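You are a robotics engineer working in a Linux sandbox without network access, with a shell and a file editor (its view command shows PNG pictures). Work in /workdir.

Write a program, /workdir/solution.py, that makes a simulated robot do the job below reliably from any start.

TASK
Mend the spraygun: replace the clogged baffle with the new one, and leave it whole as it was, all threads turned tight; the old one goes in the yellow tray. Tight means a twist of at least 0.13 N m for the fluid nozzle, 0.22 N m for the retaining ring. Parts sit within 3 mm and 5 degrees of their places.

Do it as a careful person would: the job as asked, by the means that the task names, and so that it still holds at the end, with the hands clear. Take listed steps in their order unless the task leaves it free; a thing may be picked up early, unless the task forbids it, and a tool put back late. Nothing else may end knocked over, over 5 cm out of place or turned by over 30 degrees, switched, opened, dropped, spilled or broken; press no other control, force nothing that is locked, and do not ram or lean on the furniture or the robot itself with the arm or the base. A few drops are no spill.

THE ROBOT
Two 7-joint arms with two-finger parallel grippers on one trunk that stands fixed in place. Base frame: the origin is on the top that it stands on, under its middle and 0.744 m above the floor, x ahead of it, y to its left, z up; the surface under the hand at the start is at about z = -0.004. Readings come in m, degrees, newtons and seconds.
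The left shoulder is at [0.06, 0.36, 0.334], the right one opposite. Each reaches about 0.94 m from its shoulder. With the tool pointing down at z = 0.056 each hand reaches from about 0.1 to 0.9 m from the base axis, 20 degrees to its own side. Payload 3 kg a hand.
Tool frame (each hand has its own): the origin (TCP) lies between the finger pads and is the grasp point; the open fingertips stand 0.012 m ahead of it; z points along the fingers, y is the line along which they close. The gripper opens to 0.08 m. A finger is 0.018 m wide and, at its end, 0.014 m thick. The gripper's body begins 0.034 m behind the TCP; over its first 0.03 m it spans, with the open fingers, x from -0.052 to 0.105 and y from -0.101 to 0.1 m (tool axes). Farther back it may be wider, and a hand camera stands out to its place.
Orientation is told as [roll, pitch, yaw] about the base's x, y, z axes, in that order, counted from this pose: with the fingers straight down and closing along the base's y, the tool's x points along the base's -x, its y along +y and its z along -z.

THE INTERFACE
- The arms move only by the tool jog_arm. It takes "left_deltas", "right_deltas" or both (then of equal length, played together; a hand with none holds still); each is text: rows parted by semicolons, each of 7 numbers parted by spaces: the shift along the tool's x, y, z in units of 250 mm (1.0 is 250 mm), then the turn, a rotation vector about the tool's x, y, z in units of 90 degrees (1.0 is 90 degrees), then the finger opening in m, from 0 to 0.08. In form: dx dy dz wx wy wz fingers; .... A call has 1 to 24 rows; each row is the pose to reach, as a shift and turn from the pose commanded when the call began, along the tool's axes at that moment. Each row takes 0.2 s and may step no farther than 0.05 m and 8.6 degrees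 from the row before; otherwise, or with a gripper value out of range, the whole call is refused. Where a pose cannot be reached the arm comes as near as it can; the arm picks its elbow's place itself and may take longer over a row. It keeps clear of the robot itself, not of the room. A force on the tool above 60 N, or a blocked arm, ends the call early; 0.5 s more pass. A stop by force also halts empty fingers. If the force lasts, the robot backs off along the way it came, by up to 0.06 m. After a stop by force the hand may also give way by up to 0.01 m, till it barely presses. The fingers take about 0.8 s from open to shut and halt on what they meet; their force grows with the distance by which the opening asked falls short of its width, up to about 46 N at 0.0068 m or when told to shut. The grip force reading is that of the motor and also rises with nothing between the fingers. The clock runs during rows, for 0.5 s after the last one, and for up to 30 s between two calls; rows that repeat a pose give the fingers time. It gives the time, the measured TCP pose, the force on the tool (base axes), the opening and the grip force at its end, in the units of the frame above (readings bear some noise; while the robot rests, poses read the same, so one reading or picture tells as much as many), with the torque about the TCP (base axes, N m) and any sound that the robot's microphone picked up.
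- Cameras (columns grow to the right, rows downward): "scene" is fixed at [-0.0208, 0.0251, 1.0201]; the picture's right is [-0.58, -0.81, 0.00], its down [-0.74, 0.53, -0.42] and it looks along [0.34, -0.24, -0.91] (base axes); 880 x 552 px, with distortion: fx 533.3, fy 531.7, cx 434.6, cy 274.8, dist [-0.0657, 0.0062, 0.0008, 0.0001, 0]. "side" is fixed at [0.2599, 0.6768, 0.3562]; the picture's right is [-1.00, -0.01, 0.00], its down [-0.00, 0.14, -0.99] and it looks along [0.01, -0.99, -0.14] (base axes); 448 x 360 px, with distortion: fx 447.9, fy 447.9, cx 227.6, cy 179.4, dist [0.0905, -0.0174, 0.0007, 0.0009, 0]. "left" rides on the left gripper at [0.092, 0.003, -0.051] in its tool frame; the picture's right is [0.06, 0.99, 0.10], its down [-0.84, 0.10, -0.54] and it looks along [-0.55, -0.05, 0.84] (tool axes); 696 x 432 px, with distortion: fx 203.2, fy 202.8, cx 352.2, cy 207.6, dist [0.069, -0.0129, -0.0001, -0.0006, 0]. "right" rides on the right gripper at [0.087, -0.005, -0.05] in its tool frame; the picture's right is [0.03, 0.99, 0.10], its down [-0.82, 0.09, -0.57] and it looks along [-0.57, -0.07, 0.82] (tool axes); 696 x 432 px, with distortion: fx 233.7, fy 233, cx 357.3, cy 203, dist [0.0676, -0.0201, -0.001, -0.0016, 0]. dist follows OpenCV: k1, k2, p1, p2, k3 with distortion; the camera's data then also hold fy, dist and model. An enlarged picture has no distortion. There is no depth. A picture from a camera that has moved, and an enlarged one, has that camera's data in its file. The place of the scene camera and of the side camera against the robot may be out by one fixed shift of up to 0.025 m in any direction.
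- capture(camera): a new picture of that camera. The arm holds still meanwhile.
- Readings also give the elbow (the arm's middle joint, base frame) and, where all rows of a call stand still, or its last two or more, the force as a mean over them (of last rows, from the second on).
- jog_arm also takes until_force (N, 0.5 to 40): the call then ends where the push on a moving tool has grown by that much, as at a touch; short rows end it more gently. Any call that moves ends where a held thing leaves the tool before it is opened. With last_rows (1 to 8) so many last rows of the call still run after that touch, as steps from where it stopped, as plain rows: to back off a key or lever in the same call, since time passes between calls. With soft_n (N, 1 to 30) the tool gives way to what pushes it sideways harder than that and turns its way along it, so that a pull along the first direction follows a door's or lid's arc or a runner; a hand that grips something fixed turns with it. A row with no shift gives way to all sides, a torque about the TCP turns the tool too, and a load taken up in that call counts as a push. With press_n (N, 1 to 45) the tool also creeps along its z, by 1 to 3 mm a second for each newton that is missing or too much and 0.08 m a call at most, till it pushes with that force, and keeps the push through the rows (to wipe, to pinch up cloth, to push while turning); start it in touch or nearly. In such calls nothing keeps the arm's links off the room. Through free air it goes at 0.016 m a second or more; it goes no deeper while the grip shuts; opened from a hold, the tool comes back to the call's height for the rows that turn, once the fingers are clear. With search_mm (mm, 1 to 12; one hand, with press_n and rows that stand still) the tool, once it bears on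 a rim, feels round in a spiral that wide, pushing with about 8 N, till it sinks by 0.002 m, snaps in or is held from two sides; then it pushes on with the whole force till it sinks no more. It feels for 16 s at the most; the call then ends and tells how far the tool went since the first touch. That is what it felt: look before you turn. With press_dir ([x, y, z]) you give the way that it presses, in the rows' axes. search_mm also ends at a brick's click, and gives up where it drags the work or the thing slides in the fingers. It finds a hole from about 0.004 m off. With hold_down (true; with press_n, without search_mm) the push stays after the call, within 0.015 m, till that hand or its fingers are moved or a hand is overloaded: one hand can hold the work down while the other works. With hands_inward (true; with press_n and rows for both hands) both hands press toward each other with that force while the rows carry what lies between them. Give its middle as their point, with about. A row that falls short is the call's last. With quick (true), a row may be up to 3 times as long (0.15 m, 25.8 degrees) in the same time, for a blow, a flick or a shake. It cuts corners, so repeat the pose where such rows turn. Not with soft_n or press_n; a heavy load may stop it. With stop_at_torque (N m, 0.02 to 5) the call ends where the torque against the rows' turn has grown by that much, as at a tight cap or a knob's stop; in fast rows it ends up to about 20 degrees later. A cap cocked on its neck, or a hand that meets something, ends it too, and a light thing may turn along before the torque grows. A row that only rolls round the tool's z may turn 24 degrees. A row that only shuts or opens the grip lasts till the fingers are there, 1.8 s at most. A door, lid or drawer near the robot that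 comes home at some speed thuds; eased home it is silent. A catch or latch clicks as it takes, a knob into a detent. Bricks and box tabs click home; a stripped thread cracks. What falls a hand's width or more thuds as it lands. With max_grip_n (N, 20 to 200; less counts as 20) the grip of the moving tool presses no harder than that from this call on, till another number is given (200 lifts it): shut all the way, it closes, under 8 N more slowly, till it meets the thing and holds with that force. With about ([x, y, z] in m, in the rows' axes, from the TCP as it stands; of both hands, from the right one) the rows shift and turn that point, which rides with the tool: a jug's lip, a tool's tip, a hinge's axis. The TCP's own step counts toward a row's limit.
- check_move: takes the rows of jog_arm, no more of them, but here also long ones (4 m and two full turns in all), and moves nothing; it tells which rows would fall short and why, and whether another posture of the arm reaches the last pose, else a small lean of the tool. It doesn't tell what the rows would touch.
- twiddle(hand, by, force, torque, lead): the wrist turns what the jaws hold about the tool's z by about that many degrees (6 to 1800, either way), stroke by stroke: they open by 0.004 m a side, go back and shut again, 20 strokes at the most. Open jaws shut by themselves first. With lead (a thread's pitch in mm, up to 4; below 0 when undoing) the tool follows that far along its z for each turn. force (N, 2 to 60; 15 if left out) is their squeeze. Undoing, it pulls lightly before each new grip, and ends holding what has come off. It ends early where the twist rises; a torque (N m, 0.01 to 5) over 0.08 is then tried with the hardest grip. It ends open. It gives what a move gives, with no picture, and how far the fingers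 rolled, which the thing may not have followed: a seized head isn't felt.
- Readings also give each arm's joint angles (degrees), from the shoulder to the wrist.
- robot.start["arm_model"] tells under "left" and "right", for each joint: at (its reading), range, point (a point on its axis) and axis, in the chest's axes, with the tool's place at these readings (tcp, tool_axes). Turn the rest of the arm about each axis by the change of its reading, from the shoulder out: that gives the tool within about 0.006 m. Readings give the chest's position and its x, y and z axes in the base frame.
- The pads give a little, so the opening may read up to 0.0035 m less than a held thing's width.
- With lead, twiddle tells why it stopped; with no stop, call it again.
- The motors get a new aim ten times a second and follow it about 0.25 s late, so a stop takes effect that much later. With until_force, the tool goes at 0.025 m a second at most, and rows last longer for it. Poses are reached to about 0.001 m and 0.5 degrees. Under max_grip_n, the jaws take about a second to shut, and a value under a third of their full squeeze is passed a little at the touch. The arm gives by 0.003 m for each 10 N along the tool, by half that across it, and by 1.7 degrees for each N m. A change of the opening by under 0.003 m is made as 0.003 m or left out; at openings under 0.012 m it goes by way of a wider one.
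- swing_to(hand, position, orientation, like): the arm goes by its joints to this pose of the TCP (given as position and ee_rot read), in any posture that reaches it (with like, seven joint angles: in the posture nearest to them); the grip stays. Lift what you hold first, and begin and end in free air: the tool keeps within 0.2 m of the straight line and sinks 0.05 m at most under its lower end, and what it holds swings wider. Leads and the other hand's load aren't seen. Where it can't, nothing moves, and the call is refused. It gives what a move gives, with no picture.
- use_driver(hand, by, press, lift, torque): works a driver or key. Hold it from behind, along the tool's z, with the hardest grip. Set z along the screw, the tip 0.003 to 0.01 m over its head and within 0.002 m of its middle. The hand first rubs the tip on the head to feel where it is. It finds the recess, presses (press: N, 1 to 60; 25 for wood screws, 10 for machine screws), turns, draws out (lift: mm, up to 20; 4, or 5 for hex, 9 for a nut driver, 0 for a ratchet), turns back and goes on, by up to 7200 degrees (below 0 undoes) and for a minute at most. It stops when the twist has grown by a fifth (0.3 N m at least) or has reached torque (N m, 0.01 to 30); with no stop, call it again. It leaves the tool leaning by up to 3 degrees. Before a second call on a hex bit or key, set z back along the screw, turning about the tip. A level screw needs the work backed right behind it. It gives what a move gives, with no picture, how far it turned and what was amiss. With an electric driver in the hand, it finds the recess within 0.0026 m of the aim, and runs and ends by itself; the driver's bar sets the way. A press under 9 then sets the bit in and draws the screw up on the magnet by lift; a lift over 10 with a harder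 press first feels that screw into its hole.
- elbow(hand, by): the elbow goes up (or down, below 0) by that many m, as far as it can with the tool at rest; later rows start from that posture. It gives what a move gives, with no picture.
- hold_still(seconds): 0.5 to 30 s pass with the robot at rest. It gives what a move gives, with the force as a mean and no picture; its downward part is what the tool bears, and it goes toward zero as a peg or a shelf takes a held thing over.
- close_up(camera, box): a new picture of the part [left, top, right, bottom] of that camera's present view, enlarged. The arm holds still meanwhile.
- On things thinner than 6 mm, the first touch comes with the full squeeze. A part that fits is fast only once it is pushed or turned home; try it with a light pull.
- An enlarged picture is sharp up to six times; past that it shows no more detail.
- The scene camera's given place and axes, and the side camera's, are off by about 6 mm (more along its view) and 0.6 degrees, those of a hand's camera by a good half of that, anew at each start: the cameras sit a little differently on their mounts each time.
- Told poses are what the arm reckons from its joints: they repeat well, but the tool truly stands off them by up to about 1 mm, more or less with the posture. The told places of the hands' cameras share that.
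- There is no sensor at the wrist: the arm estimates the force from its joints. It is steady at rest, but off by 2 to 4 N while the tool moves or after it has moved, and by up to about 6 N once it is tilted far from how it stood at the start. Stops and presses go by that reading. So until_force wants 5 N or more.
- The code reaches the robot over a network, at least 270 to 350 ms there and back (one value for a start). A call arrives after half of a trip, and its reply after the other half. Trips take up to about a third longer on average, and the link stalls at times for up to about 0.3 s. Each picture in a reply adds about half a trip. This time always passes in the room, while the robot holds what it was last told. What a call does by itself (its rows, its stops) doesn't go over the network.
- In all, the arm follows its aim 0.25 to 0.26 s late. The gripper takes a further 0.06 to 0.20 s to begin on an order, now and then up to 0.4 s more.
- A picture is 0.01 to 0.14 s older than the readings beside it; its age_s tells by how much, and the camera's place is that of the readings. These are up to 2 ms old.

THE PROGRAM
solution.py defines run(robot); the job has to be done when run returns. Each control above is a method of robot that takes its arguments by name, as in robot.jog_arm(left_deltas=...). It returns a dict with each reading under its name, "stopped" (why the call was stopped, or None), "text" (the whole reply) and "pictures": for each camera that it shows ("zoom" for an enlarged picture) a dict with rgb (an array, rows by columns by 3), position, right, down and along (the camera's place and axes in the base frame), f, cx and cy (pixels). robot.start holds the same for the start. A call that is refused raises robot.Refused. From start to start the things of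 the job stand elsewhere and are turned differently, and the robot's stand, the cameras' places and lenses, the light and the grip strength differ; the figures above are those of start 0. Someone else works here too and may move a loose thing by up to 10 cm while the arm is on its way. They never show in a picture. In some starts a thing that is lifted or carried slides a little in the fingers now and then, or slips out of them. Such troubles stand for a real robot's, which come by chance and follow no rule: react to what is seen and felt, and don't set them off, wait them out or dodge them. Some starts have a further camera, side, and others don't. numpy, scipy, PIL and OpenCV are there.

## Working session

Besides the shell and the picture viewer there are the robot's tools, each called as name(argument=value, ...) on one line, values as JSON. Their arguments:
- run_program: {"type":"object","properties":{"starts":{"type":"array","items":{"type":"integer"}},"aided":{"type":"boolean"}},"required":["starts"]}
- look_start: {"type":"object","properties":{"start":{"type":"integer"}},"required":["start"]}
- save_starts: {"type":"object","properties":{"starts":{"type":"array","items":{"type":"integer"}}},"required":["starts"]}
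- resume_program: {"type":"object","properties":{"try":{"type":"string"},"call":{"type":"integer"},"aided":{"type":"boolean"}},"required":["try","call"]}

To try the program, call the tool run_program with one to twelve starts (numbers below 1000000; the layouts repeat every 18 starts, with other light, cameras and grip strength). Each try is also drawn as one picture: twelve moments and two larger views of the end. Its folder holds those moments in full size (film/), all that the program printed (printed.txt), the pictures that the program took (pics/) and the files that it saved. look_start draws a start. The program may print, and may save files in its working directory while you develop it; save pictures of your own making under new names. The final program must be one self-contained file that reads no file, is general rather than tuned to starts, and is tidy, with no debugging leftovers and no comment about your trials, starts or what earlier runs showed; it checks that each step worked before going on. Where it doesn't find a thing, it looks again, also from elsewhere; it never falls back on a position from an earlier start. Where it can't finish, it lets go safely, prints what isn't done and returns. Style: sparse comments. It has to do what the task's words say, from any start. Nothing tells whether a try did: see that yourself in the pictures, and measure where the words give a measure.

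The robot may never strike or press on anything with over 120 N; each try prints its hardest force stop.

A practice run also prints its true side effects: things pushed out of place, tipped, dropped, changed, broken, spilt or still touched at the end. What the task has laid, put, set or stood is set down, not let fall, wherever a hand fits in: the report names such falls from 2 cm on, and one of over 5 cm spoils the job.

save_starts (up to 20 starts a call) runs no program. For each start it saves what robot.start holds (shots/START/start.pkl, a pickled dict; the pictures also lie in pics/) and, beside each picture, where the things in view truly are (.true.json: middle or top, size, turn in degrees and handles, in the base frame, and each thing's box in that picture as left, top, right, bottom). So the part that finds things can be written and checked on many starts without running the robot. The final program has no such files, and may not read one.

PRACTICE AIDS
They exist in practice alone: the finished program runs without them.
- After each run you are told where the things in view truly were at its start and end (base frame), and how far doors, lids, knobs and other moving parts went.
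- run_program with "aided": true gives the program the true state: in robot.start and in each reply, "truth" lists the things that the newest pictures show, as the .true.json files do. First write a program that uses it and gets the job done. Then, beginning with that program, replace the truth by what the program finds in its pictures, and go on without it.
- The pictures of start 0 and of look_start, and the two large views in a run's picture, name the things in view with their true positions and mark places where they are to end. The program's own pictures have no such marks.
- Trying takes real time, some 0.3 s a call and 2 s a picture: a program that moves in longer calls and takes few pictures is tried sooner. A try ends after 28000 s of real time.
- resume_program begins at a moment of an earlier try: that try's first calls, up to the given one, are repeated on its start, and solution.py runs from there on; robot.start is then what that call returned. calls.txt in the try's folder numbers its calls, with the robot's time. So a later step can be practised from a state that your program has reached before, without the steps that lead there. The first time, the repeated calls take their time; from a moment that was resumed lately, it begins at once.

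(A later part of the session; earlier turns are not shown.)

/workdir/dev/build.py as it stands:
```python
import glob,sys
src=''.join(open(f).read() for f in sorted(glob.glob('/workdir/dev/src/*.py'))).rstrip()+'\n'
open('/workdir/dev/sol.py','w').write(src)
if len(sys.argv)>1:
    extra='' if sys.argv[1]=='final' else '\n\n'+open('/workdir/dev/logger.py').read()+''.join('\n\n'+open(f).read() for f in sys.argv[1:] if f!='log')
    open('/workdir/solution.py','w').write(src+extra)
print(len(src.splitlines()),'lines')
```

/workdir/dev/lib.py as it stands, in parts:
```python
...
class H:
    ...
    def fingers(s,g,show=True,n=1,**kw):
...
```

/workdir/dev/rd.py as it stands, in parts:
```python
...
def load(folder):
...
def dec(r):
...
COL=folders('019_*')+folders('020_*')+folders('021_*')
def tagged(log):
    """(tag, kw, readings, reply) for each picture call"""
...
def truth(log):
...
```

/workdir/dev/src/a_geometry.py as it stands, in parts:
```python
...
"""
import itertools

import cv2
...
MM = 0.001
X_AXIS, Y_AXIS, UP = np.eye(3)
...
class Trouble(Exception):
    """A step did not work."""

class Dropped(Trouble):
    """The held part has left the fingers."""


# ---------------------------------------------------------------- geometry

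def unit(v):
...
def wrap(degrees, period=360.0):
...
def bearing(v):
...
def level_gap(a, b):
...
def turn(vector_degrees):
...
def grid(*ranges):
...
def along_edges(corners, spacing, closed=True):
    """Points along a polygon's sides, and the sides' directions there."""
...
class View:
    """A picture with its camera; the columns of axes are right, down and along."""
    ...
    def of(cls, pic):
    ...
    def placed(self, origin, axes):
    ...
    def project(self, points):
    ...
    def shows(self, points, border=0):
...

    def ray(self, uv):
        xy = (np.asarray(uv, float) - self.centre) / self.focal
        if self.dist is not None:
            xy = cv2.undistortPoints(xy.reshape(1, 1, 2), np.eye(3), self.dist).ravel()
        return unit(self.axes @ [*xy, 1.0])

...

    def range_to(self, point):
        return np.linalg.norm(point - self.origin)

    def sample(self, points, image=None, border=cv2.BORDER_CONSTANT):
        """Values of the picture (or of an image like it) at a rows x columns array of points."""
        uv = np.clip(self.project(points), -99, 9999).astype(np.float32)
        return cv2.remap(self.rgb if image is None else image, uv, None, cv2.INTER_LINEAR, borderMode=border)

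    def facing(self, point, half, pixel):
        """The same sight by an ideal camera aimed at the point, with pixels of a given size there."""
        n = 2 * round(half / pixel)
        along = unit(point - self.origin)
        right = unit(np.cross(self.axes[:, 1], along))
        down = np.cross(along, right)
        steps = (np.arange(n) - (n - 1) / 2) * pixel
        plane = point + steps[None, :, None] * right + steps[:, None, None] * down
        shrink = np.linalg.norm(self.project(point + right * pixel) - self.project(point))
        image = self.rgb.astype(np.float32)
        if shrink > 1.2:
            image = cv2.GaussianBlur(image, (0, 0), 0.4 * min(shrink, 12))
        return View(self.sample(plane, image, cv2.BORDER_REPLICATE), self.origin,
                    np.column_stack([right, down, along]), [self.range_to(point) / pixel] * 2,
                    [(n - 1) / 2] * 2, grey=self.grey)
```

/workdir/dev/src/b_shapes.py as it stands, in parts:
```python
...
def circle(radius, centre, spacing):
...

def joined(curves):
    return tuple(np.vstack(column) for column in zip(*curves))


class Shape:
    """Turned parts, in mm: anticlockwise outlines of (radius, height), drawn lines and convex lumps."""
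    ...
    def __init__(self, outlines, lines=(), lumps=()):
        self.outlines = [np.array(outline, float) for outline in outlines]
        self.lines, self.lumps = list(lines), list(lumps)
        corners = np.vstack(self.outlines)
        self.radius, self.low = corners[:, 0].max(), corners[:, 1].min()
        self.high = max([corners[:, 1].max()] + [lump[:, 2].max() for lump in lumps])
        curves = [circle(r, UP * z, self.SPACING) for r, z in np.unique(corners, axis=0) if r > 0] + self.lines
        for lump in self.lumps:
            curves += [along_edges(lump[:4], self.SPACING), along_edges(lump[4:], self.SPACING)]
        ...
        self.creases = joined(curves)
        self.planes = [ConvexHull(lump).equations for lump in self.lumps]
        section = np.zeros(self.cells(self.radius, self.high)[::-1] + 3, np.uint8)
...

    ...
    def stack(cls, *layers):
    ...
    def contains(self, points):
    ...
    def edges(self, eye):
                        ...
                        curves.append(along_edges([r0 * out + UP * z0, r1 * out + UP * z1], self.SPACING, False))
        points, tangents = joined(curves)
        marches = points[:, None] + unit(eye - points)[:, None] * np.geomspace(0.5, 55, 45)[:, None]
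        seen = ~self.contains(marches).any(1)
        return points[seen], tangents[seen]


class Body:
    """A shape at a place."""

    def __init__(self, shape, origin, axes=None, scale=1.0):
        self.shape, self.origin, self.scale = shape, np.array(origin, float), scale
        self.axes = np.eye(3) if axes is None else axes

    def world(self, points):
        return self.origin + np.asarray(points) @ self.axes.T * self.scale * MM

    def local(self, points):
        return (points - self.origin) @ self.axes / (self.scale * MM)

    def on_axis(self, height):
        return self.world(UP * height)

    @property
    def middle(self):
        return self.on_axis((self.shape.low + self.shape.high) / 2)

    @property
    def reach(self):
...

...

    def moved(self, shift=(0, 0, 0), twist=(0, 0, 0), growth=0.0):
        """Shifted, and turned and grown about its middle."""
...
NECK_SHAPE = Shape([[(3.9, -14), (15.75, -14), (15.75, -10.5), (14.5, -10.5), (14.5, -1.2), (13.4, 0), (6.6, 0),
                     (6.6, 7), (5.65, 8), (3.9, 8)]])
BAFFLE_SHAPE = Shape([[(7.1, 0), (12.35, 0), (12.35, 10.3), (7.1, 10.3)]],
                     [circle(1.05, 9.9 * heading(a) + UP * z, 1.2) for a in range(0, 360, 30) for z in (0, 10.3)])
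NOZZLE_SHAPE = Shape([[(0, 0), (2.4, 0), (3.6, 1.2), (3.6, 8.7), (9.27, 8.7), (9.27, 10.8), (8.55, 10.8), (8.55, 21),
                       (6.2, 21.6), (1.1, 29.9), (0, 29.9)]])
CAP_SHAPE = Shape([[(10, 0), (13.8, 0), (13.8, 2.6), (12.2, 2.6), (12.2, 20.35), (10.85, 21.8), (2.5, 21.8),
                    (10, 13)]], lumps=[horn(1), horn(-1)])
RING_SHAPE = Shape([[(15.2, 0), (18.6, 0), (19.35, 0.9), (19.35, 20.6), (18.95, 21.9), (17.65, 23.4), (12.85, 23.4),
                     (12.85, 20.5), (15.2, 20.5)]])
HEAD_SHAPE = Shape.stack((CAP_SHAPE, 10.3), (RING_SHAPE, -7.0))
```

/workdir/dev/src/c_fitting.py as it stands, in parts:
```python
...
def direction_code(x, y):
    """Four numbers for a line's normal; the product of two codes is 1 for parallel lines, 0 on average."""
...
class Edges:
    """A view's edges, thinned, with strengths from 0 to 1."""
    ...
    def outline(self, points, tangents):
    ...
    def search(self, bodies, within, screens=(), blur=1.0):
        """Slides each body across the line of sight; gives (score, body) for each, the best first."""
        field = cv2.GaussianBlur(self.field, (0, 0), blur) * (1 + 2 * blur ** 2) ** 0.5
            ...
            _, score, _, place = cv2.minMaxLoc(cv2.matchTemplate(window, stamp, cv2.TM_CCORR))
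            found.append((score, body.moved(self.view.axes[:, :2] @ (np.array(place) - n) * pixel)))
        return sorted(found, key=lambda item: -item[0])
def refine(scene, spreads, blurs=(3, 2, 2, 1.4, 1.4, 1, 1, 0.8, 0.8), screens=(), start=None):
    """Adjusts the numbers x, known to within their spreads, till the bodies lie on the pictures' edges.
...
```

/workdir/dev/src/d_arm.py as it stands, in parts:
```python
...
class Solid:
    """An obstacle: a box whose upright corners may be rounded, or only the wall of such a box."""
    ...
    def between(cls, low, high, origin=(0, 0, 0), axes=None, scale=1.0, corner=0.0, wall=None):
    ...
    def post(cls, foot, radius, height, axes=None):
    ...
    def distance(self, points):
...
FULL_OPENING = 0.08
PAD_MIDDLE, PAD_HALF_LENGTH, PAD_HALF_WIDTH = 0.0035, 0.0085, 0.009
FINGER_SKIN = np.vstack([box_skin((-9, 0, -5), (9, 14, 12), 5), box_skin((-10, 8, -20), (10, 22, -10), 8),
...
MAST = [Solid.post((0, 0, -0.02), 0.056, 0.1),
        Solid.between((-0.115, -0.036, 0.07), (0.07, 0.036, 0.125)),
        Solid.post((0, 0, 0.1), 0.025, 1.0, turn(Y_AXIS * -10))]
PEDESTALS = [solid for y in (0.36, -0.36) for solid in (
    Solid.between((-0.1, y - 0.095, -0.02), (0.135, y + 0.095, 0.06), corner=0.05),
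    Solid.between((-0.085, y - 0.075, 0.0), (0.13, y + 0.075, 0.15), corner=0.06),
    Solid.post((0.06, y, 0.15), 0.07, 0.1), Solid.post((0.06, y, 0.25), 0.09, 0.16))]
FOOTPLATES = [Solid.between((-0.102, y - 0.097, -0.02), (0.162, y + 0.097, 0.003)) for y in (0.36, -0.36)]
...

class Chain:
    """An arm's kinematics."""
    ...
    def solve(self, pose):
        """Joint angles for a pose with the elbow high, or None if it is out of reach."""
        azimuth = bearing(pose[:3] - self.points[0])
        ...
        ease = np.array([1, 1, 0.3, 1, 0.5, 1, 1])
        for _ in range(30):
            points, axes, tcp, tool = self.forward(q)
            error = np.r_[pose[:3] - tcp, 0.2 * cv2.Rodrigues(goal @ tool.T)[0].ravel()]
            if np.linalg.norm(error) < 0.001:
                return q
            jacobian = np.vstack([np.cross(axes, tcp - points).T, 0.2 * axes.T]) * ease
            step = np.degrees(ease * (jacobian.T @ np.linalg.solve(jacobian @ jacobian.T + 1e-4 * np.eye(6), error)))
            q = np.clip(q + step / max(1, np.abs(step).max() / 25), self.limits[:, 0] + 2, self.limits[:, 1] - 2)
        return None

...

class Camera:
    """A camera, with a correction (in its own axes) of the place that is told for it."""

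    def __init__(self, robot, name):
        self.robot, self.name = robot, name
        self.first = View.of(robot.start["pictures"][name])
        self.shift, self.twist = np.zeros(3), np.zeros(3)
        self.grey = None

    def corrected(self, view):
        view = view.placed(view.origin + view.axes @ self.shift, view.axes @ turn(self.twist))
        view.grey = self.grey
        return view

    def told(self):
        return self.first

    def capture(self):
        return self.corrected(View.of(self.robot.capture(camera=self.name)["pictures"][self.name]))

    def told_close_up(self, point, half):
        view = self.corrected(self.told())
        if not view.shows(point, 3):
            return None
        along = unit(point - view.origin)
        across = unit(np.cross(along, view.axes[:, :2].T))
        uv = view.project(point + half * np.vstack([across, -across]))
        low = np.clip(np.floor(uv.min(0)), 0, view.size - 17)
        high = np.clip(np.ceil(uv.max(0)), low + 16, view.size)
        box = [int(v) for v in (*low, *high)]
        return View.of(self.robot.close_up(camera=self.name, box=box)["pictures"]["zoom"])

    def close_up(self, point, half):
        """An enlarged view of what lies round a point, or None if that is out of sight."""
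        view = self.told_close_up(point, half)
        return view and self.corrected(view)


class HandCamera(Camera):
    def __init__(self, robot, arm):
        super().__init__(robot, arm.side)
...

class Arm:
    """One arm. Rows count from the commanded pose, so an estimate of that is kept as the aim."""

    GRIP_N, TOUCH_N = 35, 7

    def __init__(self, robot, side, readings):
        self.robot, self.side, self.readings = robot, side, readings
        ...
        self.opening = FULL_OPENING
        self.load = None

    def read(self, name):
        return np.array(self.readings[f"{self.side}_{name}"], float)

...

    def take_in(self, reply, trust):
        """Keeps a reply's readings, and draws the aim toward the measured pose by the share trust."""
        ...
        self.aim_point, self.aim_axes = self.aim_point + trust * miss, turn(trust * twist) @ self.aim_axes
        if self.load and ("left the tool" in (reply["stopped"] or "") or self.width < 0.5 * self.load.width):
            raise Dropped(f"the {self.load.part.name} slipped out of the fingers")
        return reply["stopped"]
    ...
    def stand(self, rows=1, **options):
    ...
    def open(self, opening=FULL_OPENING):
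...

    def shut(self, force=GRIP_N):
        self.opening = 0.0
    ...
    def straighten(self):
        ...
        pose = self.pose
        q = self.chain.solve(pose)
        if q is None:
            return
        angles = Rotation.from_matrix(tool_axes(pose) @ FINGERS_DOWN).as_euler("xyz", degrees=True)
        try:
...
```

View /workdir/pics/m.jpg

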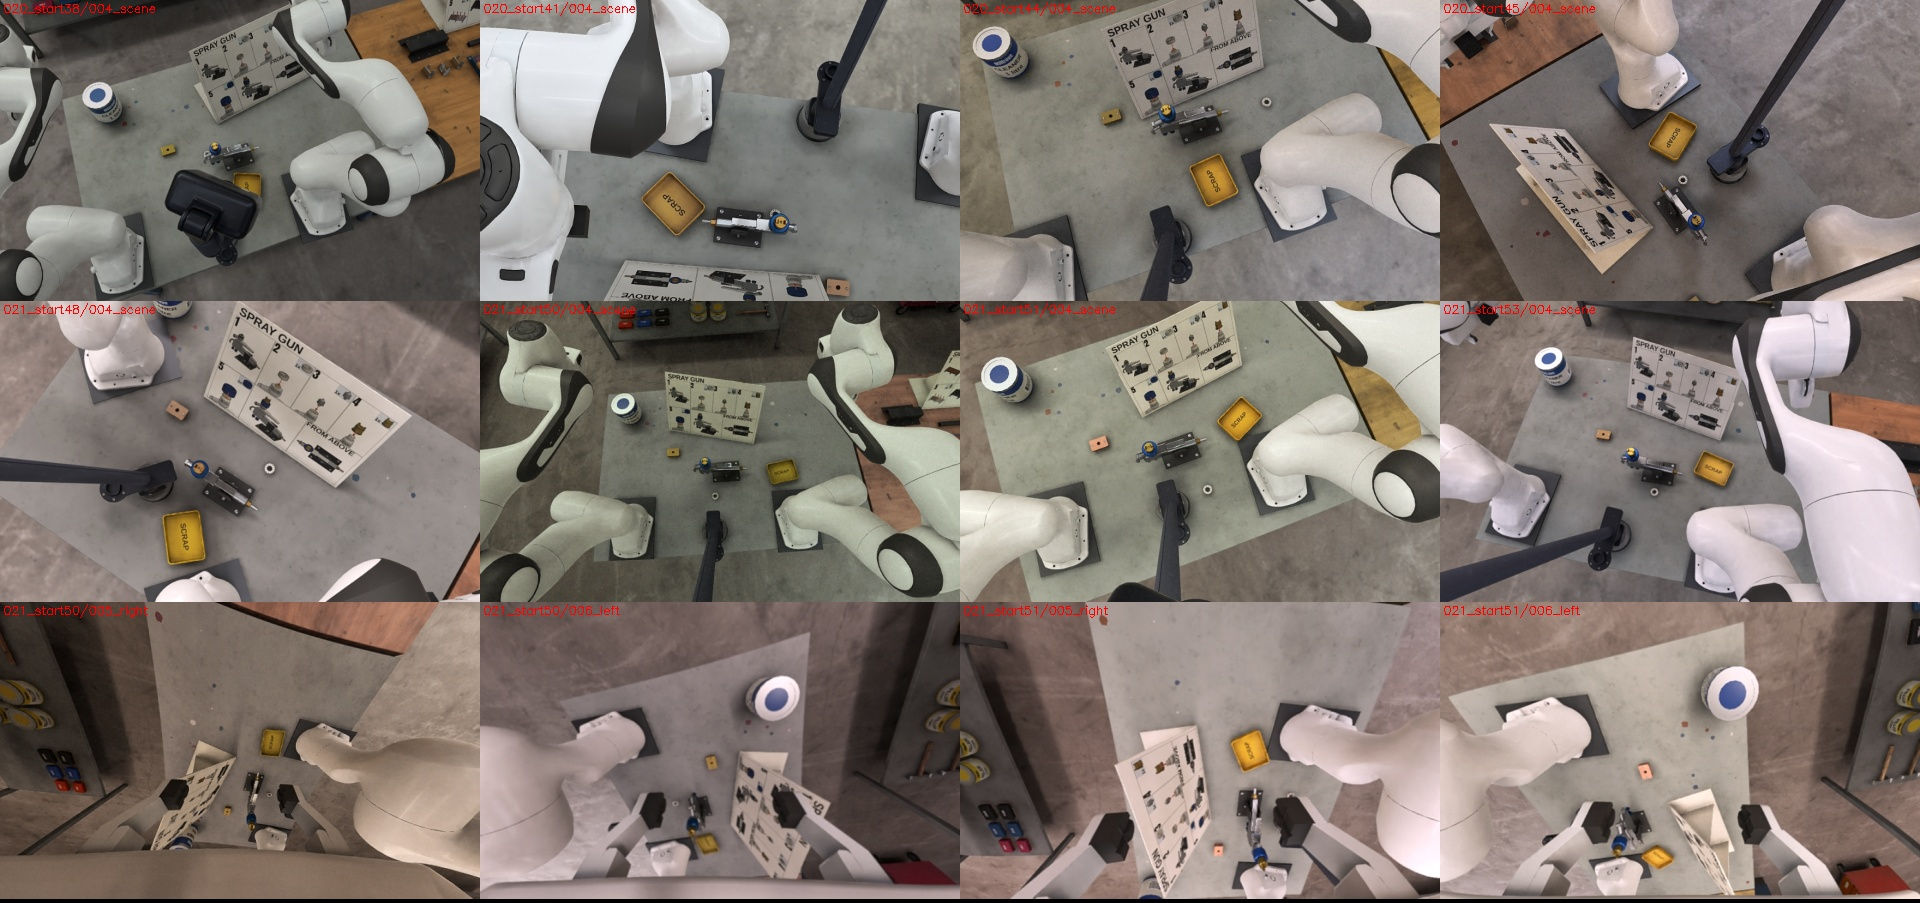

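```bash
cd /workdir && python3 - <<'EOF'
p='dev/src/a_geometry.py'; s=open(p).read()
s=s.replace("import itertools\n","from collections import namedtuple\n")
s=s.replace('''    def range_to(self, point):
        return np.linalg.norm(point - self.origin)
''','''    def range_to(self, point):
        return np.linalg.norm(point - self.origin)

    def slide_to(self, point, z):
        """The shift along the line of sight that brings a point to a height."""
        ray = unit(point - self.origin)
        return ray * (z - point[2]) / min(ray[2], -0.1)
''')
a=s.index("    def ray(self, uv):"); b=s.index("    def range_to")
s=s[:a]+s[b:]
s=s.replace('''    def facing(self''','''    def tones(self, points):
        """Hue, saturation and brightness at a rows x columns array of points; the table is grey and 1."""
        return cv2.cvtColor((self.sample(points) / self.grey).astype(np.float32), cv2.COLOR_RGB2HSV)

    def facing(self''')
open(p,'w').write(s)

p='dev/src/b_shapes.py'; s=open(p).read()
s=s.replace('''        points, tangents = joined(curves)
        marches = points[:, None] + unit(eye - points)[:, None] * np.geomspace(0.5, 55, 45)[:, None]
        seen = ~self.contains(marches).any(1)
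        return points[seen], tangents[seen]
''','''        points, tangents = joined(curves)
        seen = self.seen(points, eye)
        return points[seen], tangents[seen]

    def seen(self, points, eye):
        marches = points[:, None] + unit(eye - points)[:, None] * np.geomspace(0.5, 55, 45)[:, None]
        return ~self.contains(marches).any(1)


class Wire:
    """A shape of lines alone, in mm."""

    def __init__(self, curves):
        self.curves = joined(curves)
        points = self.curves[0]
        self.radius, self.low, self.high = np.hypot(*points[:, :2].T).max(), points[:, 2].min(), points[:, 2].max()
        self.skin = points * [0.8, 0.8, 1]

    def edges(self, eye):
        return self.curves

    def seen(self, points, eye):
        return np.ones(len(points), bool)
''')
s=s.replace('''        self.planes =''','''        self.skin = np.vstack([circle(r, UP * z, 5)[0] for outline in self.outlines
                               for r, z in along_edges(outline, 4)[0]])
        self.planes =''')
s=s.replace('''def joined(curves)''','''def rectangle(length, width, z, spacing):
    return along_edges([(x * length / 2, y * width / 2, z) for x, y in ((-1, -1), (1, -1), (1, 1), (-1, 1))], spacing)


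def joined(curves)''')
s=s.replace('''    def moved(self''','''    @property
    def bottom(self):
        return self.world(self.shape.creases[0])[:, 2].min()

    def moved(self''')
s=s[:s.index("HEAD_SHAPE =")]+'''BLOCK_SHAPE = Wire([rectangle(54, 35, 0, 2), circle(5, 0 * UP, 0.7), circle(2.8, 19 * X_AXIS, 2),
                    circle(2.8, -19 * X_AXIS, 2)])
PAD_SHAPES = {side: Wire([along_edges(np.array(line) * [1, side, 1], 0.8, closed=False) for line in (
    [(8.85, 8.6, -5.4), (8.85, 8.6, 7)], [(-8.3, 7.65, -6.5), (8.3, 7.65, -6.5)], [(8.4, 1, 8.8), (8.4, 7.6, 8.8)],
    [(-8.85, 0, 0), (-8.85, 0, -6.4), (-8.85, 7.2, -6.4)], [(8.85, 0, -6.4), (8.85, 7.2, -6.4)])]) for side in (-1, 1)}


class Colour(namedtuple("Colour", "hue span saturation brightness")):
    def mask(self, tones):
        hue, saturation, brightness = np.moveaxis(tones, -1, 0)
        return ((np.abs(wrap(hue - self.hue)) <= self.span) & (saturation == np.clip(saturation, *self.saturation))
                & (brightness == np.clip(brightness, *self.brightness)))


BLUE = Colour(215, 28, (0.42, 1), (0.05, 9))
BRASS = Colour(40, 26, (0.38, 1), (0.1, 9))
YELLOW = Colour(44, 16, (0.5, 1), (0.3, 9))
RED = Colour(0, 30, (0.28, 1), (0.1, 9))
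WOOD = Colour(35, 50, (0.18, 1), (0.4, 9))
WHITE = Colour(0, 180, (0, 0.3), (1.1, 9))
STEEL = Colour(0, 180, (0, 0.45), (0.02, 9))
DARK = Colour(0, 180, (0, 0.5), (0.02, 0.62))
BARE = Colour(0, 180, (0, 0.14), (0.68, 1.25))

Thread = namedtuple("Thread", "pitch length torque")


class Part:
    """A thing to be found, and where it was last seen. Sizes are in mm, for a gun of scale 1.

    The jaws take it across width, down to the height tip. It bears on its face at the height foot, and
    belongs at the height seat on the gun. It looks the same after a turn by period, and can rest at the leans.
    """

    def __init__(self, name, shape, colour, width=0.0, tip=0.0, foot=0.0, seat=0.0, period=0, leans=(0,),
                 thread=None, grip=35):
        self.name, self.shape, self.colour, self.thread, self.grip = name, shape, colour, thread, grip
        self.width, self.tip, self.foot, self.seat, self.period, self.leans = width, tip, foot, seat, period, leans
        self.body = None
        self.hold = None

    def spun(self, body):
        step = 10 if self.period < 90 else 15
        return [body.moved(twist=body.axes[:, 2] * spin) for spin in range(0, max(self.period, 1), step)]

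    def resting(self, point, scale, leans=None):
        """The ways in which it can lie with its middle over a point of a floor."""
        bodies = []
        for lean in leans or self.leans:
            body = Body(self.shape, point, turn(Y_AXIS * lean), scale)
            body = body.moved([*(point - body.middle)[:2], point[2] - body.bottom])
            if lean % 180:
                rolled = self.spun(body)[::4]
                bodies += [other.moved(twist=UP * yaw) for other in rolled for yaw in range(0, 360, 15)]
            else:
                bodies += self.spun(body)
        return bodies


'''
open(p,'w').write(s)

p='dev/src/c_fitting.py'; s=open(p).read()
s+='''Sighting = namedtuple("Sighting", "support body edges")


def spot(view, guesses, within, spreads, colour=None, screens=(), level=True):
    """The best fit of any of the guesses, moved by about the spreads (shift, then turn, in the view's frame).

    With level, a guess keeps its height as it is slid about.
    """
    middle, reach = guesses[0].middle, guesses[0].reach
    finest = view.range_to(middle) / 1800
    within = max(within, 2 * MM)
    coarse = Edges(view.facing(middle, 1.3 * reach + within, max(reach / 55, 0.35 * MM, finest)))
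    best = Sighting(0.0, guesses[0], coarse)
    for _, body, guess in coarse.search(guesses, within, screens)[:3]:
        if level:
            body = body.moved(view.slide_to(body.middle, guess.middle[2]))
        near = view.facing(body.middle, 1.25 * reach, max(reach / 120, 0.2 * MM, finest))
        edges = Edges(near)
        x = refine(lambda x: [(edges, near, body.moved(x[:3], x[3:]))], np.maximum(spreads, 1e-6), screens=screens)
        body = body.moved(x[:3], x[3:])
        support = edges.support(body, screens)
        if colour:
            skin = body.world(body.shape.skin[body.shape.seen(body.shape.skin, body.local(view.origin))])
            support *= min(1.0, 0.3 + 2.5 * colour.mask(near.tones(skin[None])).mean())
        if support > best.support:
            best = Sighting(support, body, edges)
    return best


'''
s=s.replace("gives (score, body) for each, the best first","gives (score, moved body, body), the best first").replace("(np.array(place) - n) * pixel)))","(np.array(place) - n) * pixel), body))")
open(p,'w').write(s)

p='dev/src/d_arm.py'; s=open(p).read()
s=s.replace("PAD_MIDDLE, PAD_HALF_LENGTH, PAD_HALF_WIDTH = 0.0035, 0.0085, 0.009","PAD_MIDDLE, PAD_HALF = 0.003, 0.009")
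s=s.replace('''class Chain:''','''def finger_solids(opening):
    return [Solid((0, side * (opening / 2 + y), z), half) for side in (-1, 1)
            for y, z, half in ((0.007, 0.003, (0.009, 0.007, 0.0092)), (0.017, -0.02, (0.01, 0.009, 0.015)))]


class Chain:''')
s=s.replace('''"""Joint angles for a pose with the elbow high, or None if it is out of reach."""''','''"""Joint angles for a pose with the elbow high, and by how much they miss it."""''')
s=s.replace('''            if np.linalg.norm(error) < 0.001:
                return q
''','''            if np.linalg.norm(error) < 0.001:
                break
''').replace('''self.limits[:, 1] - 2)
        return None''','''self.limits[:, 1] - 2)
        return q, np.linalg.norm(error)''').replace("for _ in range(30):\n            points, axes, tcp","for _ in range(20):\n            points, axes, tcp")
a=s.index("class Camera:"); b=s.index("class Arm:")
s=s[:a]+'''class Camera:
    """A camera, with a correction (a shift and a turn in its own axes) of the place that is told for it."""

    def __init__(self, robot, name):
        self.robot, self.name = robot, name
        self.first = View.of(robot.start["pictures"][name])
        self.correction = np.zeros(6)
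        self.grey = np.full(3, 128.0)

    def told(self):
        return self.first

    @staticmethod
    def nudged(view, axes, correction):
        return view.placed(view.origin + axes @ correction[:3], turn(axes @ correction[3:6]) @ view.axes)

    def corrected(self, view):
        view = self.nudged(view, self.told().axes, self.correction)
        view.grey = self.grey
        return view

    def capture(self):
        return self.corrected(View.of(self.robot.capture(camera=self.name)["pictures"][self.name]))

    def close_up(self, point, half):
        """An enlarged view of what lies round a point, or None if that is out of sight."""
        view = self.corrected(self.told())
        if not view.shows(point, 3):
            return None
        along = unit(point - view.origin)
        across = unit(np.cross(along, view.axes[:, :2].T))
        uv = view.project(point + half * np.vstack([across, -across]))
        low = np.clip(np.floor(uv.min(0)), 0, view.size - 17)
        high = np.clip(np.ceil(uv.max(0)), low + 16, view.size)
        box = [int(v) for v in (*low, *high)]
        return self.corrected(View.of(self.robot.close_up(camera=self.name, box=box)["pictures"]["zoom"]))


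class HandCamera(Camera):
    def __init__(self, robot, arm):
        super().__init__(robot, arm.side)
        self.arm = arm
        self.mount = self.in_tool_frame(self.first)

    def in_tool_frame(self, view):
        return view.placed(self.arm.axes.T @ (view.origin - self.arm.point), self.arm.axes.T @ view.axes)

    def told_at(self, point, axes):
        return self.mount.placed(point + axes @ self.mount.origin, axes @ self.mount.axes)

    def told(self):
        return self.told_at(self.arm.point, self.arm.axes)

    def sight_pads(self):
        """Shifts the camera till it sees the finger pads where they are; gives the sightings."""
        arm, axes = self.arm, self.told().axes
        pads = [Body(shape, arm.point + arm.axes[:, 1] * side * arm.width / 2, arm.axes)
                for side, shape in PAD_SHAPES.items()]
        views = [self.close_up(pad.middle, 0.03).facing(pad.middle, 0.03, 0.25 * MM) for pad in pads]
        edges = [Edges(view, contrast=0.05) for view in views]

        def scene(x):
            return [(e, self.nudged(view, axes, np.r_[x, 0, 0, 0]), pad) for e, view, pad in zip(edges, views, pads)]

        def support(shift):
            return sum(e.support(pad.moved(-axes @ shift)) for e, pad in zip(rough, pads))

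        rough = [Edges(view.facing(pad.middle, 0.03, 0.5 * MM), contrast=0.1) for view, pad in zip(views, pads)]
        shifts = [axes.T @ (pad.origin - body.origin) for e, pad in zip(rough, pads) for _, body, _ in e.search(
            [pad.moved(e.view.axes[:, 2] * depth) for depth in np.arange(-0.016, 0.017, 0.001)], 0.013)]
        self.correction[:3] += refine(scene, [0.01] * 3, start=max(shifts, key=support))
        return [(e, e.view, axes, pad) for e, pad in zip(edges, pads) if e.support(pad) > 0.35]


'''+s[b:]
s=s.replace("    GRIP_N, TOUCH_N = 35, 7\n\n","    TOUCH_N = 7\n\n")
s=s.replace('''        self.load = None

    def read''','''        self.load = None
        self.gun = None

    def read''')
s=s.replace('''self.width < 0.5 * self.load.width):
            raise Dropped(f"the {self.load.part.name} slipped out of the fingers")''','''self.width < 0.5 * self.load.width * MM):
            part, self.load = self.load, None
            part.body = self.carried(part.hold)
            raise Trouble(f"the {part.name} slipped out of the fingers")''')
s=s.replace('''    def take_in(self''','''    def carried(self, hold):
        return Body(hold.shape, self.point + self.axes @ hold.origin, self.axes @ hold.axes, hold.scale)

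    def take_in(self''')
s=s.replace("def shut(self, force=GRIP_N)","def shut(self, force)")
s=s.replace('''        q = self.chain.solve(pose)
        if q is None:
            return
''','''        q, miss = self.chain.solve(pose)
        if miss > 2 * MM or abs(self.read("joint angles")[2]) < 20:
            return
''')
open(p,'w').write(s)
p='dev/src/a_geometry.py'; s=open(p).read()
s=s.replace('''class Dropped(Trouble):
    """The held part has left the fingers."""


''','')
open(p,'w').write(s)
EOF
cat > dev/src/e_bench.py <<'EOF'
# ---------------------------------------------------------------- the bench

CELL = 0.002
NECK_HEIGHT, BLOCK_HEIGHT, PLATE_HEIGHT = 0.137, 0.014, 0.009
GUN_BOXES = [((0.017, -0.044, 0), (0.129, 0.044, PLATE_HEIGHT)), ((0.045, -0.03, 0), (0.1, 0.03, 0.095)),
             ((-0.062, -0.017, 0.025), (0.168, 0.017, 0.125))]
TRAY_SIZE, TRAY_FLOOR = np.array([0.126, 0.096, 0.024]), 0.004
EASEL_RUN, EASEL_RISE, EASEL_DEPTH = 0.322, 0.632, 0.46


def plan_grid(centre, half_x, half_y, z):
    xs, ys = (middle + np.arange(-half, half, CELL) for middle, half in zip(centre, (half_x, half_y)))
    return grid(xs, ys, [z]).reshape(len(xs), len(ys), 3)


def work_area(z):
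    return plan_grid((0.3, 0), 0.46, 0.66, z)


def smoothed(plan, sigma):
    return cv2.GaussianBlur(plan.astype(np.float32), (0, 0), sigma / CELL)


def peaks(plan, points, apart, least):
    """(height, point) of a map's peaks, the highest first."""
    tops = (plan == ndimage.maximum_filter(plan, 2 * round(apart / CELL) + 1)) & (plan > least)
    return sorted(zip(plan[tops], points[tops]), key=lambda peak: -peak[0])


class Bench:
    """What stands on the table, as far as it has been seen."""

    def __init__(self):
        self.table, self.scale = 0.0, 1.05
        self.gun = self.tray = None
        self.easel = []
        self.ring = Part("retaining ring", RING_SHAPE, BLUE, 38.5, tip=6, seat=-7, leans=(0, 90, 180),
                         thread=Thread(1.25, 4.5, 0.38))
        self.cap = Part("air cap", CAP_SHAPE, BRASS, 24.4, tip=5.5, seat=10.3, period=180, leans=(0, 95, 180))
        self.nozzle = Part("fluid nozzle", NOZZLE_SHAPE, STEEL, 16.8, tip=11.8, foot=8.7, seat=1.6, leans=(95,),
                           thread=Thread(1.0, 2.7, 0.22))
        self.old, self.new = (Part(name, BAFFLE_SHAPE, colour, 24.7, tip=2.2, period=30, leans=(0, 90), grip=25)
                              for name, colour in (("clogged baffle", RED), ("new baffle", WHITE)))
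        self.parts = [self.ring, self.cap, self.nozzle, self.old, self.new]
        self.head = Part("gun's head", Shape.stack((CAP_SHAPE, self.cap.seat), (RING_SHAPE, self.ring.seat)), BLUE,
                         period=180)
        self.block = Part("nozzle rest", BLOCK_SHAPE, WOOD, period=180)

    def seat(self, part, gun=None):
        gun = gun or self.gun
        return Body(part.shape, gun.on_axis(part.seat), self.head.body.axes, self.scale)

    def on_gun(self, body):
        return level_gap(body.middle, self.gun.origin) < 0.02 and abs(body.middle[2] - self.gun.origin[2]) < 0.07

    def in_tray(self, point, margin=0.0):
        return self.tray is not None and np.all(np.abs((point - self.tray.centre) @ self.tray.axes)[:2]
                                                < TRAY_SIZE[:2] / 2 - margin)

    def gun_solids(self):
        foot = self.gun.origin - UP * NECK_HEIGHT * self.scale
        return [Solid.between(*box, foot, self.gun.axes, self.scale) for box in GUN_BOXES] + [
            Solid.post(self.gun.on_axis(-30), 0.015 * self.scale, 0.028 * self.scale)]

    def block_solids(self):
        top = self.block.body
        return [Solid.between((-0.027, -0.018, -BLOCK_HEIGHT), (0.027, 0.018, -0.002), top.origin, top.axes,
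                              self.scale)] if top else []

    def solids(self, skip=()):
        """What a hand must keep clear of, but for the robot itself."""
        loose = [part.body for part in self.parts if part.body and part not in skip]
        posts = [Solid.post(body.on_axis(body.shape.low), (body.shape.radius - 1) * body.scale * MM,
                            (body.shape.high - body.shape.low - 2) * body.scale * MM, body.axes) for body in loose]
        return ((self.gun_solids() if self.gun else []) + self.block_solids() + self.easel + posts
                + [self.tray] * bool(self.tray))

    def floor(self, point):
        """The point on the table, or on the low thing there, under a point."""
        tops = [self.table + TRAY_FLOOR * self.in_tray(point)]
        tops += [solid.centre[2] + solid.half[2] for solid in self.gun_solids()[:1] + FOOTPLATES
                 if solid.distance(np.array([*point[:2], solid.centre[2]])) < 0]
        return np.array([*point[:2], max(tops)])

    def head_places(self, views):
        """Where blue and brass lie together in the most views."""
        points = work_area(self.table + (NECK_HEIGHT + 0.017) * self.scale)
        plans = []
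        for view in views:
            tones = view.tones(points)
            plans.append(np.sqrt(smoothed(BLUE.mask(tones), 0.014) * smoothed(BRASS.mask(tones), 0.014)))
        spread = [ndimage.maximum_filter(np.minimum(plan, 0.2), round(0.09 / CELL)) for plan in plans]
        found = [(height, point, i) for i, plan in enumerate(plans)
                 for height, point in peaks((plan == ndimage.maximum_filter(plan, 21)) * (plan > 0.08)
                                            * (plan + sum(spread) - spread[i]), points, 0.02, 0.08)]
        return sorted(found, key=lambda item: -item[0])

    def likely_places(self, part, views):
        """Patches of a part's colour and size that stand out from what is round them."""
        radius = part.shape.radius * self.scale * MM * 0.9
        points = work_area(self.table + 0.008)
        known = [other.body.middle for other in self.parts + [self.block] if other.body and other is not part]
        found = []
        for i, view in enumerate(views):
            plan = view.sample(points)
            change = np.abs(np.log((plan + 15.0) / (cv2.medianBlur(plan, 2 * round(2.2 * radius / CELL) + 1) + 15.0)))
            patch = np.minimum(change.max(-1) / 0.3, 1) * part.colour.mask(view.tones(points))
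            score = smoothed(patch, 0.7 * radius) - 1.3 * smoothed(patch, 1.6 * radius)
            for height, point in peaks(score, points, 1.5 * radius, 0.04)[:12]:
                sight = point + np.outer(np.linspace(0.02, 0.4, 40), unit(view.origin - point))
                hidden = any(solid.distance(sight).min() < -0.003 for solid in self.solids([part]) + MAST + PEDESTALS)
                taken = any(np.linalg.norm(point - other) < 0.018 for other in known)
                far = max(0, level_gap(point, (part.body or self.gun).origin) - 0.2)
                found.append((height * 0.35 ** (hidden + taken) / (1 + 4 * far), point, i))
        return sorted(found, key=lambda item: -item[0])

    def find_gun(self, head, views):
        """The gun points from its head toward the dark plate of its stand."""
        plate = grid(np.linspace(0.022, 0.124, 18), np.linspace(-0.039, 0.039, 14), [PLATE_HEIGHT - NECK_HEIGHT])
        yaws = np.arange(0, 360, 2.0)
        points = np.array([head.origin + plate * head.scale @ turn(UP * yaw).T for yaw in yaws])
        tones = [view.tones(points) for view in views]
        score = sum(DARK.mask(t).mean(1) - BARE.mask(t).mean(1) for t in tones)
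        yaw = yaws[np.argmax(ndimage.gaussian_filter1d(score, 2, mode="wrap"))]
        to_horns = wrap(head.yaw - yaw, 180)
        self.gun = Body(NECK_SHAPE, head.origin, turn(UP * (yaw + to_horns * (abs(to_horns) < 15))), head.scale)

    def find_tray(self, views, near=None):
        z = self.table + TRAY_SIZE[2] / 2
        points = work_area(z) if near is None else plan_grid(near, 0.22, 0.22, z)
        tones = [view.tones(points) for view in views]
        yellow = np.mean([cv2.morphologyEx(YELLOW.mask(t).astype(np.float32), cv2.MORPH_CLOSE, np.ones((7, 7)))
                          for t in tones], axis=0)
        bare = np.mean([BARE.mask(t) for t in tones], axis=0, dtype=np.float32)
        steps = np.arange(-48, 49) * CELL
        offsets = grid(steps, steps, [0]).reshape(97, 97, 3)
        best = (0.3, None)
        for yaw in range(0, 180, 4):
            outside = Solid((0, 0, 0), (*TRAY_SIZE[:2] / 2, 1), turn(UP * yaw), 0.012).distance(offsets)
            inner = np.clip(0.5 - outside / 0.012, 0, 1)
            rim = np.clip(1 - np.abs(outside - 0.014) / 0.008, 0, 1)
            score = (cv2.filter2D(yellow, -1, (inner - rim) / inner.sum())
                     - cv2.filter2D(bare, -1, 0.5 * inner / inner.sum()))
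            cell = np.unravel_index(score.argmax(), score.shape)
            if score[cell] > best[0]:
                best = (score[cell], Solid(points[cell], TRAY_SIZE / 2, turn(UP * yaw), 0.012, wall=0.006))
        self.tray = best[1] or self.tray
        return best[1] is not None

    def find_easel(self, views):
        """Fits the leaning sheet of the leaflet, starting from straight edges on the table."""
        rim = along_edges([(-0.5, 0, 0), (0.5, 0, 0), (0.5, EASEL_RUN, EASEL_RISE), (-0.5, EASEL_RUN, EASEL_RISE)], 0.06)
        face = grid(np.linspace(-0.47, 0.47, 9), np.linspace(0.05, 0.95, 6)) @ [[1, 0, 0], [0, EASEL_RUN, EASEL_RISE]]
        points = plan_grid(self.gun.origin, 0.6, 0.6, self.table)
        sheets = []
        for view in views:
            plan = cv2.cvtColor(view.sample(points), cv2.COLOR_RGB2GRAY)
            for line in cv2.createLineSegmentDetector(scale=0.5).detect(plan)[0].reshape(-1, 2, 2):
                a, b = points[0, 0] + np.c_[line[:, ::-1], [0, 0]] * CELL
                along = unit(b - a) * np.sign(np.cross(b - a, a - self.gun.origin)[2])
                if 0.08 < level_gap(a, b) < 0.5:
                    sheets += [((a + b) / 2 + along * shift, turn(UP * bearing(along)), width)
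                               for width in np.arange(0.38, 0.465, 0.012) for shift in np.arange(-0.2, 0.2, 0.01)
                               if abs(shift) < (width - level_gap(a, b)) / 2 + 0.02]
        if not sheets:
            return
        origins, axes, widths = (np.array(column) for column in zip(*sheets[:30000]))
        rims, tangents, faces = (np.einsum("nij,mj->nmi", axes, p) * widths[:, None, None] for p in (*rim, face))
        score = 0
        for view in views:
            edges = Edges(view)
            uv, normals = edges.outline(origins[:, None] + rims, tangents)
            codes = view.sample(origins[:, None] + rims, cv2.GaussianBlur(edges.field, (0, 0), 2))
            tones = view.tones(origins[:, None] + faces)
            score += 3 * (codes * direction_code(normals[..., 0], normals[..., 1])).sum(-1).mean(1)
            score += 0.3 * (tones[..., 2] > 1.25).mean(1) - 0.3 * BARE.mask(tones).mean(1)
        origin, axes, width = sheets[score.argmax()]
        self.easel_score = score.max(), origin, axes, width
        if score.max() > 0.3:
            slope = axes @ turn(X_AXIS * np.degrees(np.arctan2(EASEL_RISE, EASEL_RUN)))
            self.easel = [Solid.between((-0.52, -0.02, -0.25), (0.52, 0.73, 0.01), origin, slope, width),
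                          Solid.between((-0.52, 0.25, 0), (0.52, EASEL_DEPTH, 0.45), origin, axes, width)]

    def free_spots(self, views):
        """Bare places on the table near the gun."""
        points = plan_grid(self.gun.origin, 0.3, 0.3, self.table)
        bare = np.mean([smoothed(BARE.mask(view.tones(points)), 0.02) ** 4 for view in views], axis=0)
        points, bare = points[::8, ::8].reshape(-1, 3), bare[::8, ::8].ravel()
        return points[bare > min(0.5, 0.7 * bare.max())]


EOF
python3 dev/build.py
cat > dev/t_survey.py <<'EOF'
import sys,time; sys.path.insert(0,'/workdir/dev')
from rd import *; from sol import *
np.set_printoptions(precision=2,suppress=True,linewidth=220)
G=grid(np.arange(.1,.45,.01),np.arange(-.3,.3,.01),[0.])[None]
for f in COL:
    log=load(f); T=truth(log); tg=tagged(log)
    tz=T['baffle']['foot_top_z'][0]; s=(T['retaining ring']['foot_top_z'][1]-tz)/.154
    views=[]
    for tag,tk,rd,kw,r in tg[:3]:
        v=View.of(dec(r)['pictures'][kw['camera']]); v.grey=np.median(v.sample(G)[0][v.shows(G[0])],0); views.append(v)
    B=Bench(); t0=time.time()
    head=Body(B.head.shape,[*T['air cap']['centre'][:2],tz+.137*s],turn(UP*T['air cap']['yaw']),s)
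    hp=B.head_places(views)
    print(f[-2:],'head',[(i,round(float(h),2),round(level_gap(p,head.origin)*1000)) for h,p,i in hp[:5]],end=' ')
    sp=[p for h,p,i in hp if i==0 and level_gap(p,head.origin)<.06]
    if sp: views[0]=views[0].placed(views[0].origin+(head.origin-sp[0])*[1,1,0],views[0].axes)
    B.table,B.scale=tz,s; B.head.body=head
    B.find_gun(head.moved(twist=UP*45),views); print('gun',round(wrap(B.gun.yaw-head.yaw)),end=' '); B.find_gun(head,views)
    t1=time.time(); ok=B.find_tray(views); t2=time.time()
    print('tray',ok and (np.round((B.tray.centre-T['yellow tray']['top'])[:2]*1000),round(wrap(bearing(B.tray.axes[:,0])-T['yellow tray']['yaw'],180))),end=' ')
    B.find_easel(views); t3=time.time(); sc,o,A,w=B.easel_score; L=T['leaflet']
    print('easel %.2f'%sc,np.round((o+A@[0,.23*w,0]-L['centre'])[:2]*1000),round(wrap(bearing(A[:,0])-L['yaw'])),round((w-L['size'][0])*1000),end=' ')
    lp=B.likely_places(B.new,views); t4=time.time()
    print('\n    baffle',[(i,round(float(h),2),round(level_gap(p,T['baffle']['centre'])*1000)) for h,p,i in lp[:4]],end=' ')
    bl=head.origin+head.axes@[-.163,.11,0]
    print('block',[(i,round(float(h),2),round(level_gap(p,bl)*1000)) for h,p,i in B.likely_places(B.block,views)[:3]],len(B.free_spots(views)),np.round(np.diff([t0,t1,t2,t3,t4]),1))
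EOF
python3 dev/t_survey.py
```

```text
1031 lines
36 head [(2, 0.76, 14), (0, 0.67, 10), (1, 0.65, 30), (0, 0.14, 206), (0, 0.09, 260)] gun -1 tray (array([ 0., -4.]), -2) easel 0.75 [-630. -204.] -81 -60 
    baffle [(2, 0.22, 527), (2, 0.2, 357), (1, 0.18, 517), (0, 0.16, 849)] block [(0, 0.34, 10), (2, 0.34, 4), (1, 0.29, 11)] 981 [0.1 1.2 2.9 0.2]
37 head [(1, 0.75, 20), (0, 0.69, 15), (2, 0.66, 12), (0, 0.13, 308), (0, 0.09, 239)] gun -5 tray (array([-1., -1.]), 0) easel 2.11 [ 1. -9.] 1 -20 
    baffle [(2, 0.36, 296), (1, 0.27, 309), (0, 0.22, 381), (0, 0.18, 299)] block [(2, 0.4, 10), (0, 0.36, 7), (1, 0.36, 15)] 805 [0.1 1.3 2.8 0.2]
38 head [(0, 0.7, 14), (1, 0.68, 34), (2, 0.67, 31), (0, 0.17, 295)] gun -10 tray (array([ 6., -1.]), -2) easel 0.82 [-7. -6.] -1 -27 
    baffle [(2, 0.24, 343), (2, 0.23, 288), (1, 0.21, 374), (2, 0.14, 401)] block [(2, 0.38, 6), (0, 0.38, 328), (1, 0.37, 11)] 828 [0.1 1.2 2.8 0.2]
39 head [(2, 0.71, 6), (1, 0.71, 8), (0, 0.68, 15)] gun 0 tray (array([ 1., -2.]), 0) easel 1.60 [-1. -2.] -1 -9 
    baffle [(2, 0.17, 269), (0, 0.16, 548), (0, 0.15, 10), (1, 0.15, 548)] block [(2, 0.34, 1), (0, 0.33, 8), (1, 0.31, 12)] 928 [0.1 1.2 2.4 0.2]
40 head [(1, 0.73, 19), (2, 0.71, 27), (0, 0.69, 24), (0, 0.11, 230)] gun 2 tray (array([3., 3.]), 0) easel 1.77 [ 17. -22.] 0 -59 
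    baffle [(1, 0.26, 193), (2, 0.24, 307), (0, 0.24, 323), (2, 0.23, 420)] block [(2, 0.4, 7), (0, 0.36, 7), (1, 0.36, 9)] 584 [0.1 1.1 2.5 0.2]
41 head [(2, 0.76, 20), (1, 0.7, 20), (0, 0.69, 18)] gun -1 tray (array([-2., -2.]), 0) easel 1.27 [-5. -4.] 0 -20 
    baffle [(0, 0.26, 219), (2, 0.21, 407), (2, 0.19, 339), (0, 0.19, 326)] block [(2, 0.3, 7), (1, 0.28, 153), (2, 0.26, 401)] 618 [0.1 1.1 2.4 0.2]
42 head [(1, 0.75, 3), (2, 0.72, 22), (0, 0.71, 5), (2, 0.13, 214), (0, 0.09, 225)] gun 10 tray (array([6., 2.]), -2) easel 0.93 [ 8. -2.] 2 0 
    baffle [(1, 0.37, 243), (2, 0.16, 511), (2, 0.13, 214), (2, 0.12, 186)] block [(2, 0.29, 16), (2, 0.28, 139), (1, 0.23, 5)] 799 [0.1 1.1 2.2 0.2]
43 head [(0, 0.74, 8), (1, 0.73, 13), (2, 0.71, 6), (2, 0.3, 623), (2, 0.28, 665)] gun 2 tray (array([ 2., -3.]), 0) easel 2.02 [8. 3.] 0 3 
    baffle [(1, 0.3, 231), (1, 0.27, 405), (2, 0.27, 413), (0, 0.26, 357)] block [(2, 0.36, 4), (1, 0.36, 12), (0, 0.35, 1)] 732 [0.1 1.1 2.2 0.2]
44 head [(0, 0.74, 13), (2, 0.7, 7), (1, 0.68, 5), (0, 0.1, 133)] gun -2 tray (array([-2., -3.]), -1) easel 0.71 [-520. -135.] -96 -35 
    baffle [(0, 0.24, 181), (2, 0.22, 286), (1, 0.2, 172), (2, 0.18, 462)] block [(2, 0.36, 13), (0, 0.35, 9), (1, 0.29, 185)] 875 [0.1 1.  2.3 0.2]
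45 head [(2, 0.73, 20), (1, 0.71, 39), (0, 0.68, 18)] gun 1 tray (array([ 0., -5.]), 1) easel 1.75 [-1. -4.] 0 -10 
    baffle [(2, 0.27, 334), (0, 0.27, 166), (2, 0.27, 220), (1, 0.22, 152)] block [(2, 0.35, 4), (1, 0.31, 12), (0, 0.16, 470)] 415 [0.1 1.1 2.6 0.2]
46 head [(0, 0.49, 10), (2, 0.48, 32)] gun 11 tray (array([-2.,  0.]), -2) easel 0.61 [182. 223.] -104 -51 
    baffle [(1, 0.36, 209), (2, 0.33, 277), (1, 0.18, 9), (0, 0.17, 8)] block [(1, 0.23, 401), (0, 0.21, 413), (2, 0.2, 397)] 761 [0.1 1.1 2.3 0.2]
47 head [(1, 0.55, 13), (0, 0.53, 18), (0, 0.1, 148), (1, 0.08, 662), (1, 0.08, 642)] gun -2 tray (array([1., 3.]), -2) easel 2.02 [ 6. -2.] 1 -4 
    baffle [(1, 0.3, 344), (1, 0.3, 184), (0, 0.27, 193), (2, 0.27, 234)] block [(1, 0.39, 4), (2, 0.38, 26), (0, 0.36, 5)] 695 [0.1 1.1 2.5 0.2]
48 head [(2, 0.83, 26), (1, 0.7, 23), (0, 0.68, 7), (1, 0.13, 531), (0, 0.09, 226)] gun -8 tray (array([-2., -7.]), -1) easel 1.90 [3. 2.] 0 -13 
    baffle [(1, 0.37, 292), (2, 0.33, 405), (1, 0.26, 7), (1, 0.23, 96)] block [(2, 0.38, 11), (0, 0.32, 4), (1, 0.31, 13)] 604 [0.1 1.2 2.4 0.2]
49 head [(2, 0.75, 4), (1, 0.75, 3), (0, 0.71, 5)] gun -135 tray (array([ 1., -1.]), -2) easel 1.36 [ 20. -32.] -1 -59 
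    baffle [(1, 0.37, 142), (0, 0.36, 171), (1, 0.35, 234), (2, 0.34, 367)] block [(2, 0.32, 8), (1, 0.3, 4), (0, 0.28, 4)] 589 [0.1 1.2 2.6 0.2]
50 head [(1, 0.72, 6), (0, 0.72, 23), (2, 0.7, 6)] gun 3 tray (array([ 3., -4.]), 1) easel 2.02 [11. -3.] 0 9 
    baffle [(2, 0.29, 149), (2, 0.28, 293), (2, 0.19, 327), (0, 0.17, 330)] block [(2, 0.38, 9), (1, 0.38, 8), (0, 0.37, 5)] 797 [0.1 1.2 2.6 0.2]
51 head [(1, 0.73, 9), (2, 0.72, 18), (0, 0.7, 7), (2, 0.23, 531)] gun 1 tray (array([1., 2.]), 3) easel 1.48 [8. 6.] 0 14 
    baffle [(2, 0.38, 199), (1, 0.29, 337), (1, 0.26, 401), (2, 0.25, 369)] block [(1, 0.35, 15), (2, 0.34, 6), (0, 0.34, 6)] 739 [0.1 1.2 2.4 0.2]
52 head [(2, 0.74, 15), (0, 0.72, 17), (1, 0.69, 27)] gun -1 tray (array([ 0., -4.]), 1) easel 1.94 [11. -0.] 0 4 
    baffle [(1, 0.29, 257), (2, 0.28, 6), (1, 0.27, 6), (1, 0.22, 300)] block [(2, 0.36, 2), (0, 0.35, 8), (1, 0.34, 17)] 910 [0.1 1.1 2.3 0.2]
53 head [(0, 0.71, 29), (2, 0.69, 21), (1, 0.68, 28)] gun -3 tray (array([1., 0.]), -1) easel 1.40 [ 3. -1.] 0 -3 
    baffle [(2, 0.29, 255), (1, 0.24, 307), (2, 0.21, 283), (2, 0.2, 321)] block [(2, 0.36, 3), (0, 0.34, 11), (1, 0.31, 15)] 831 [0.1 1.1 2.4 0.2]
```

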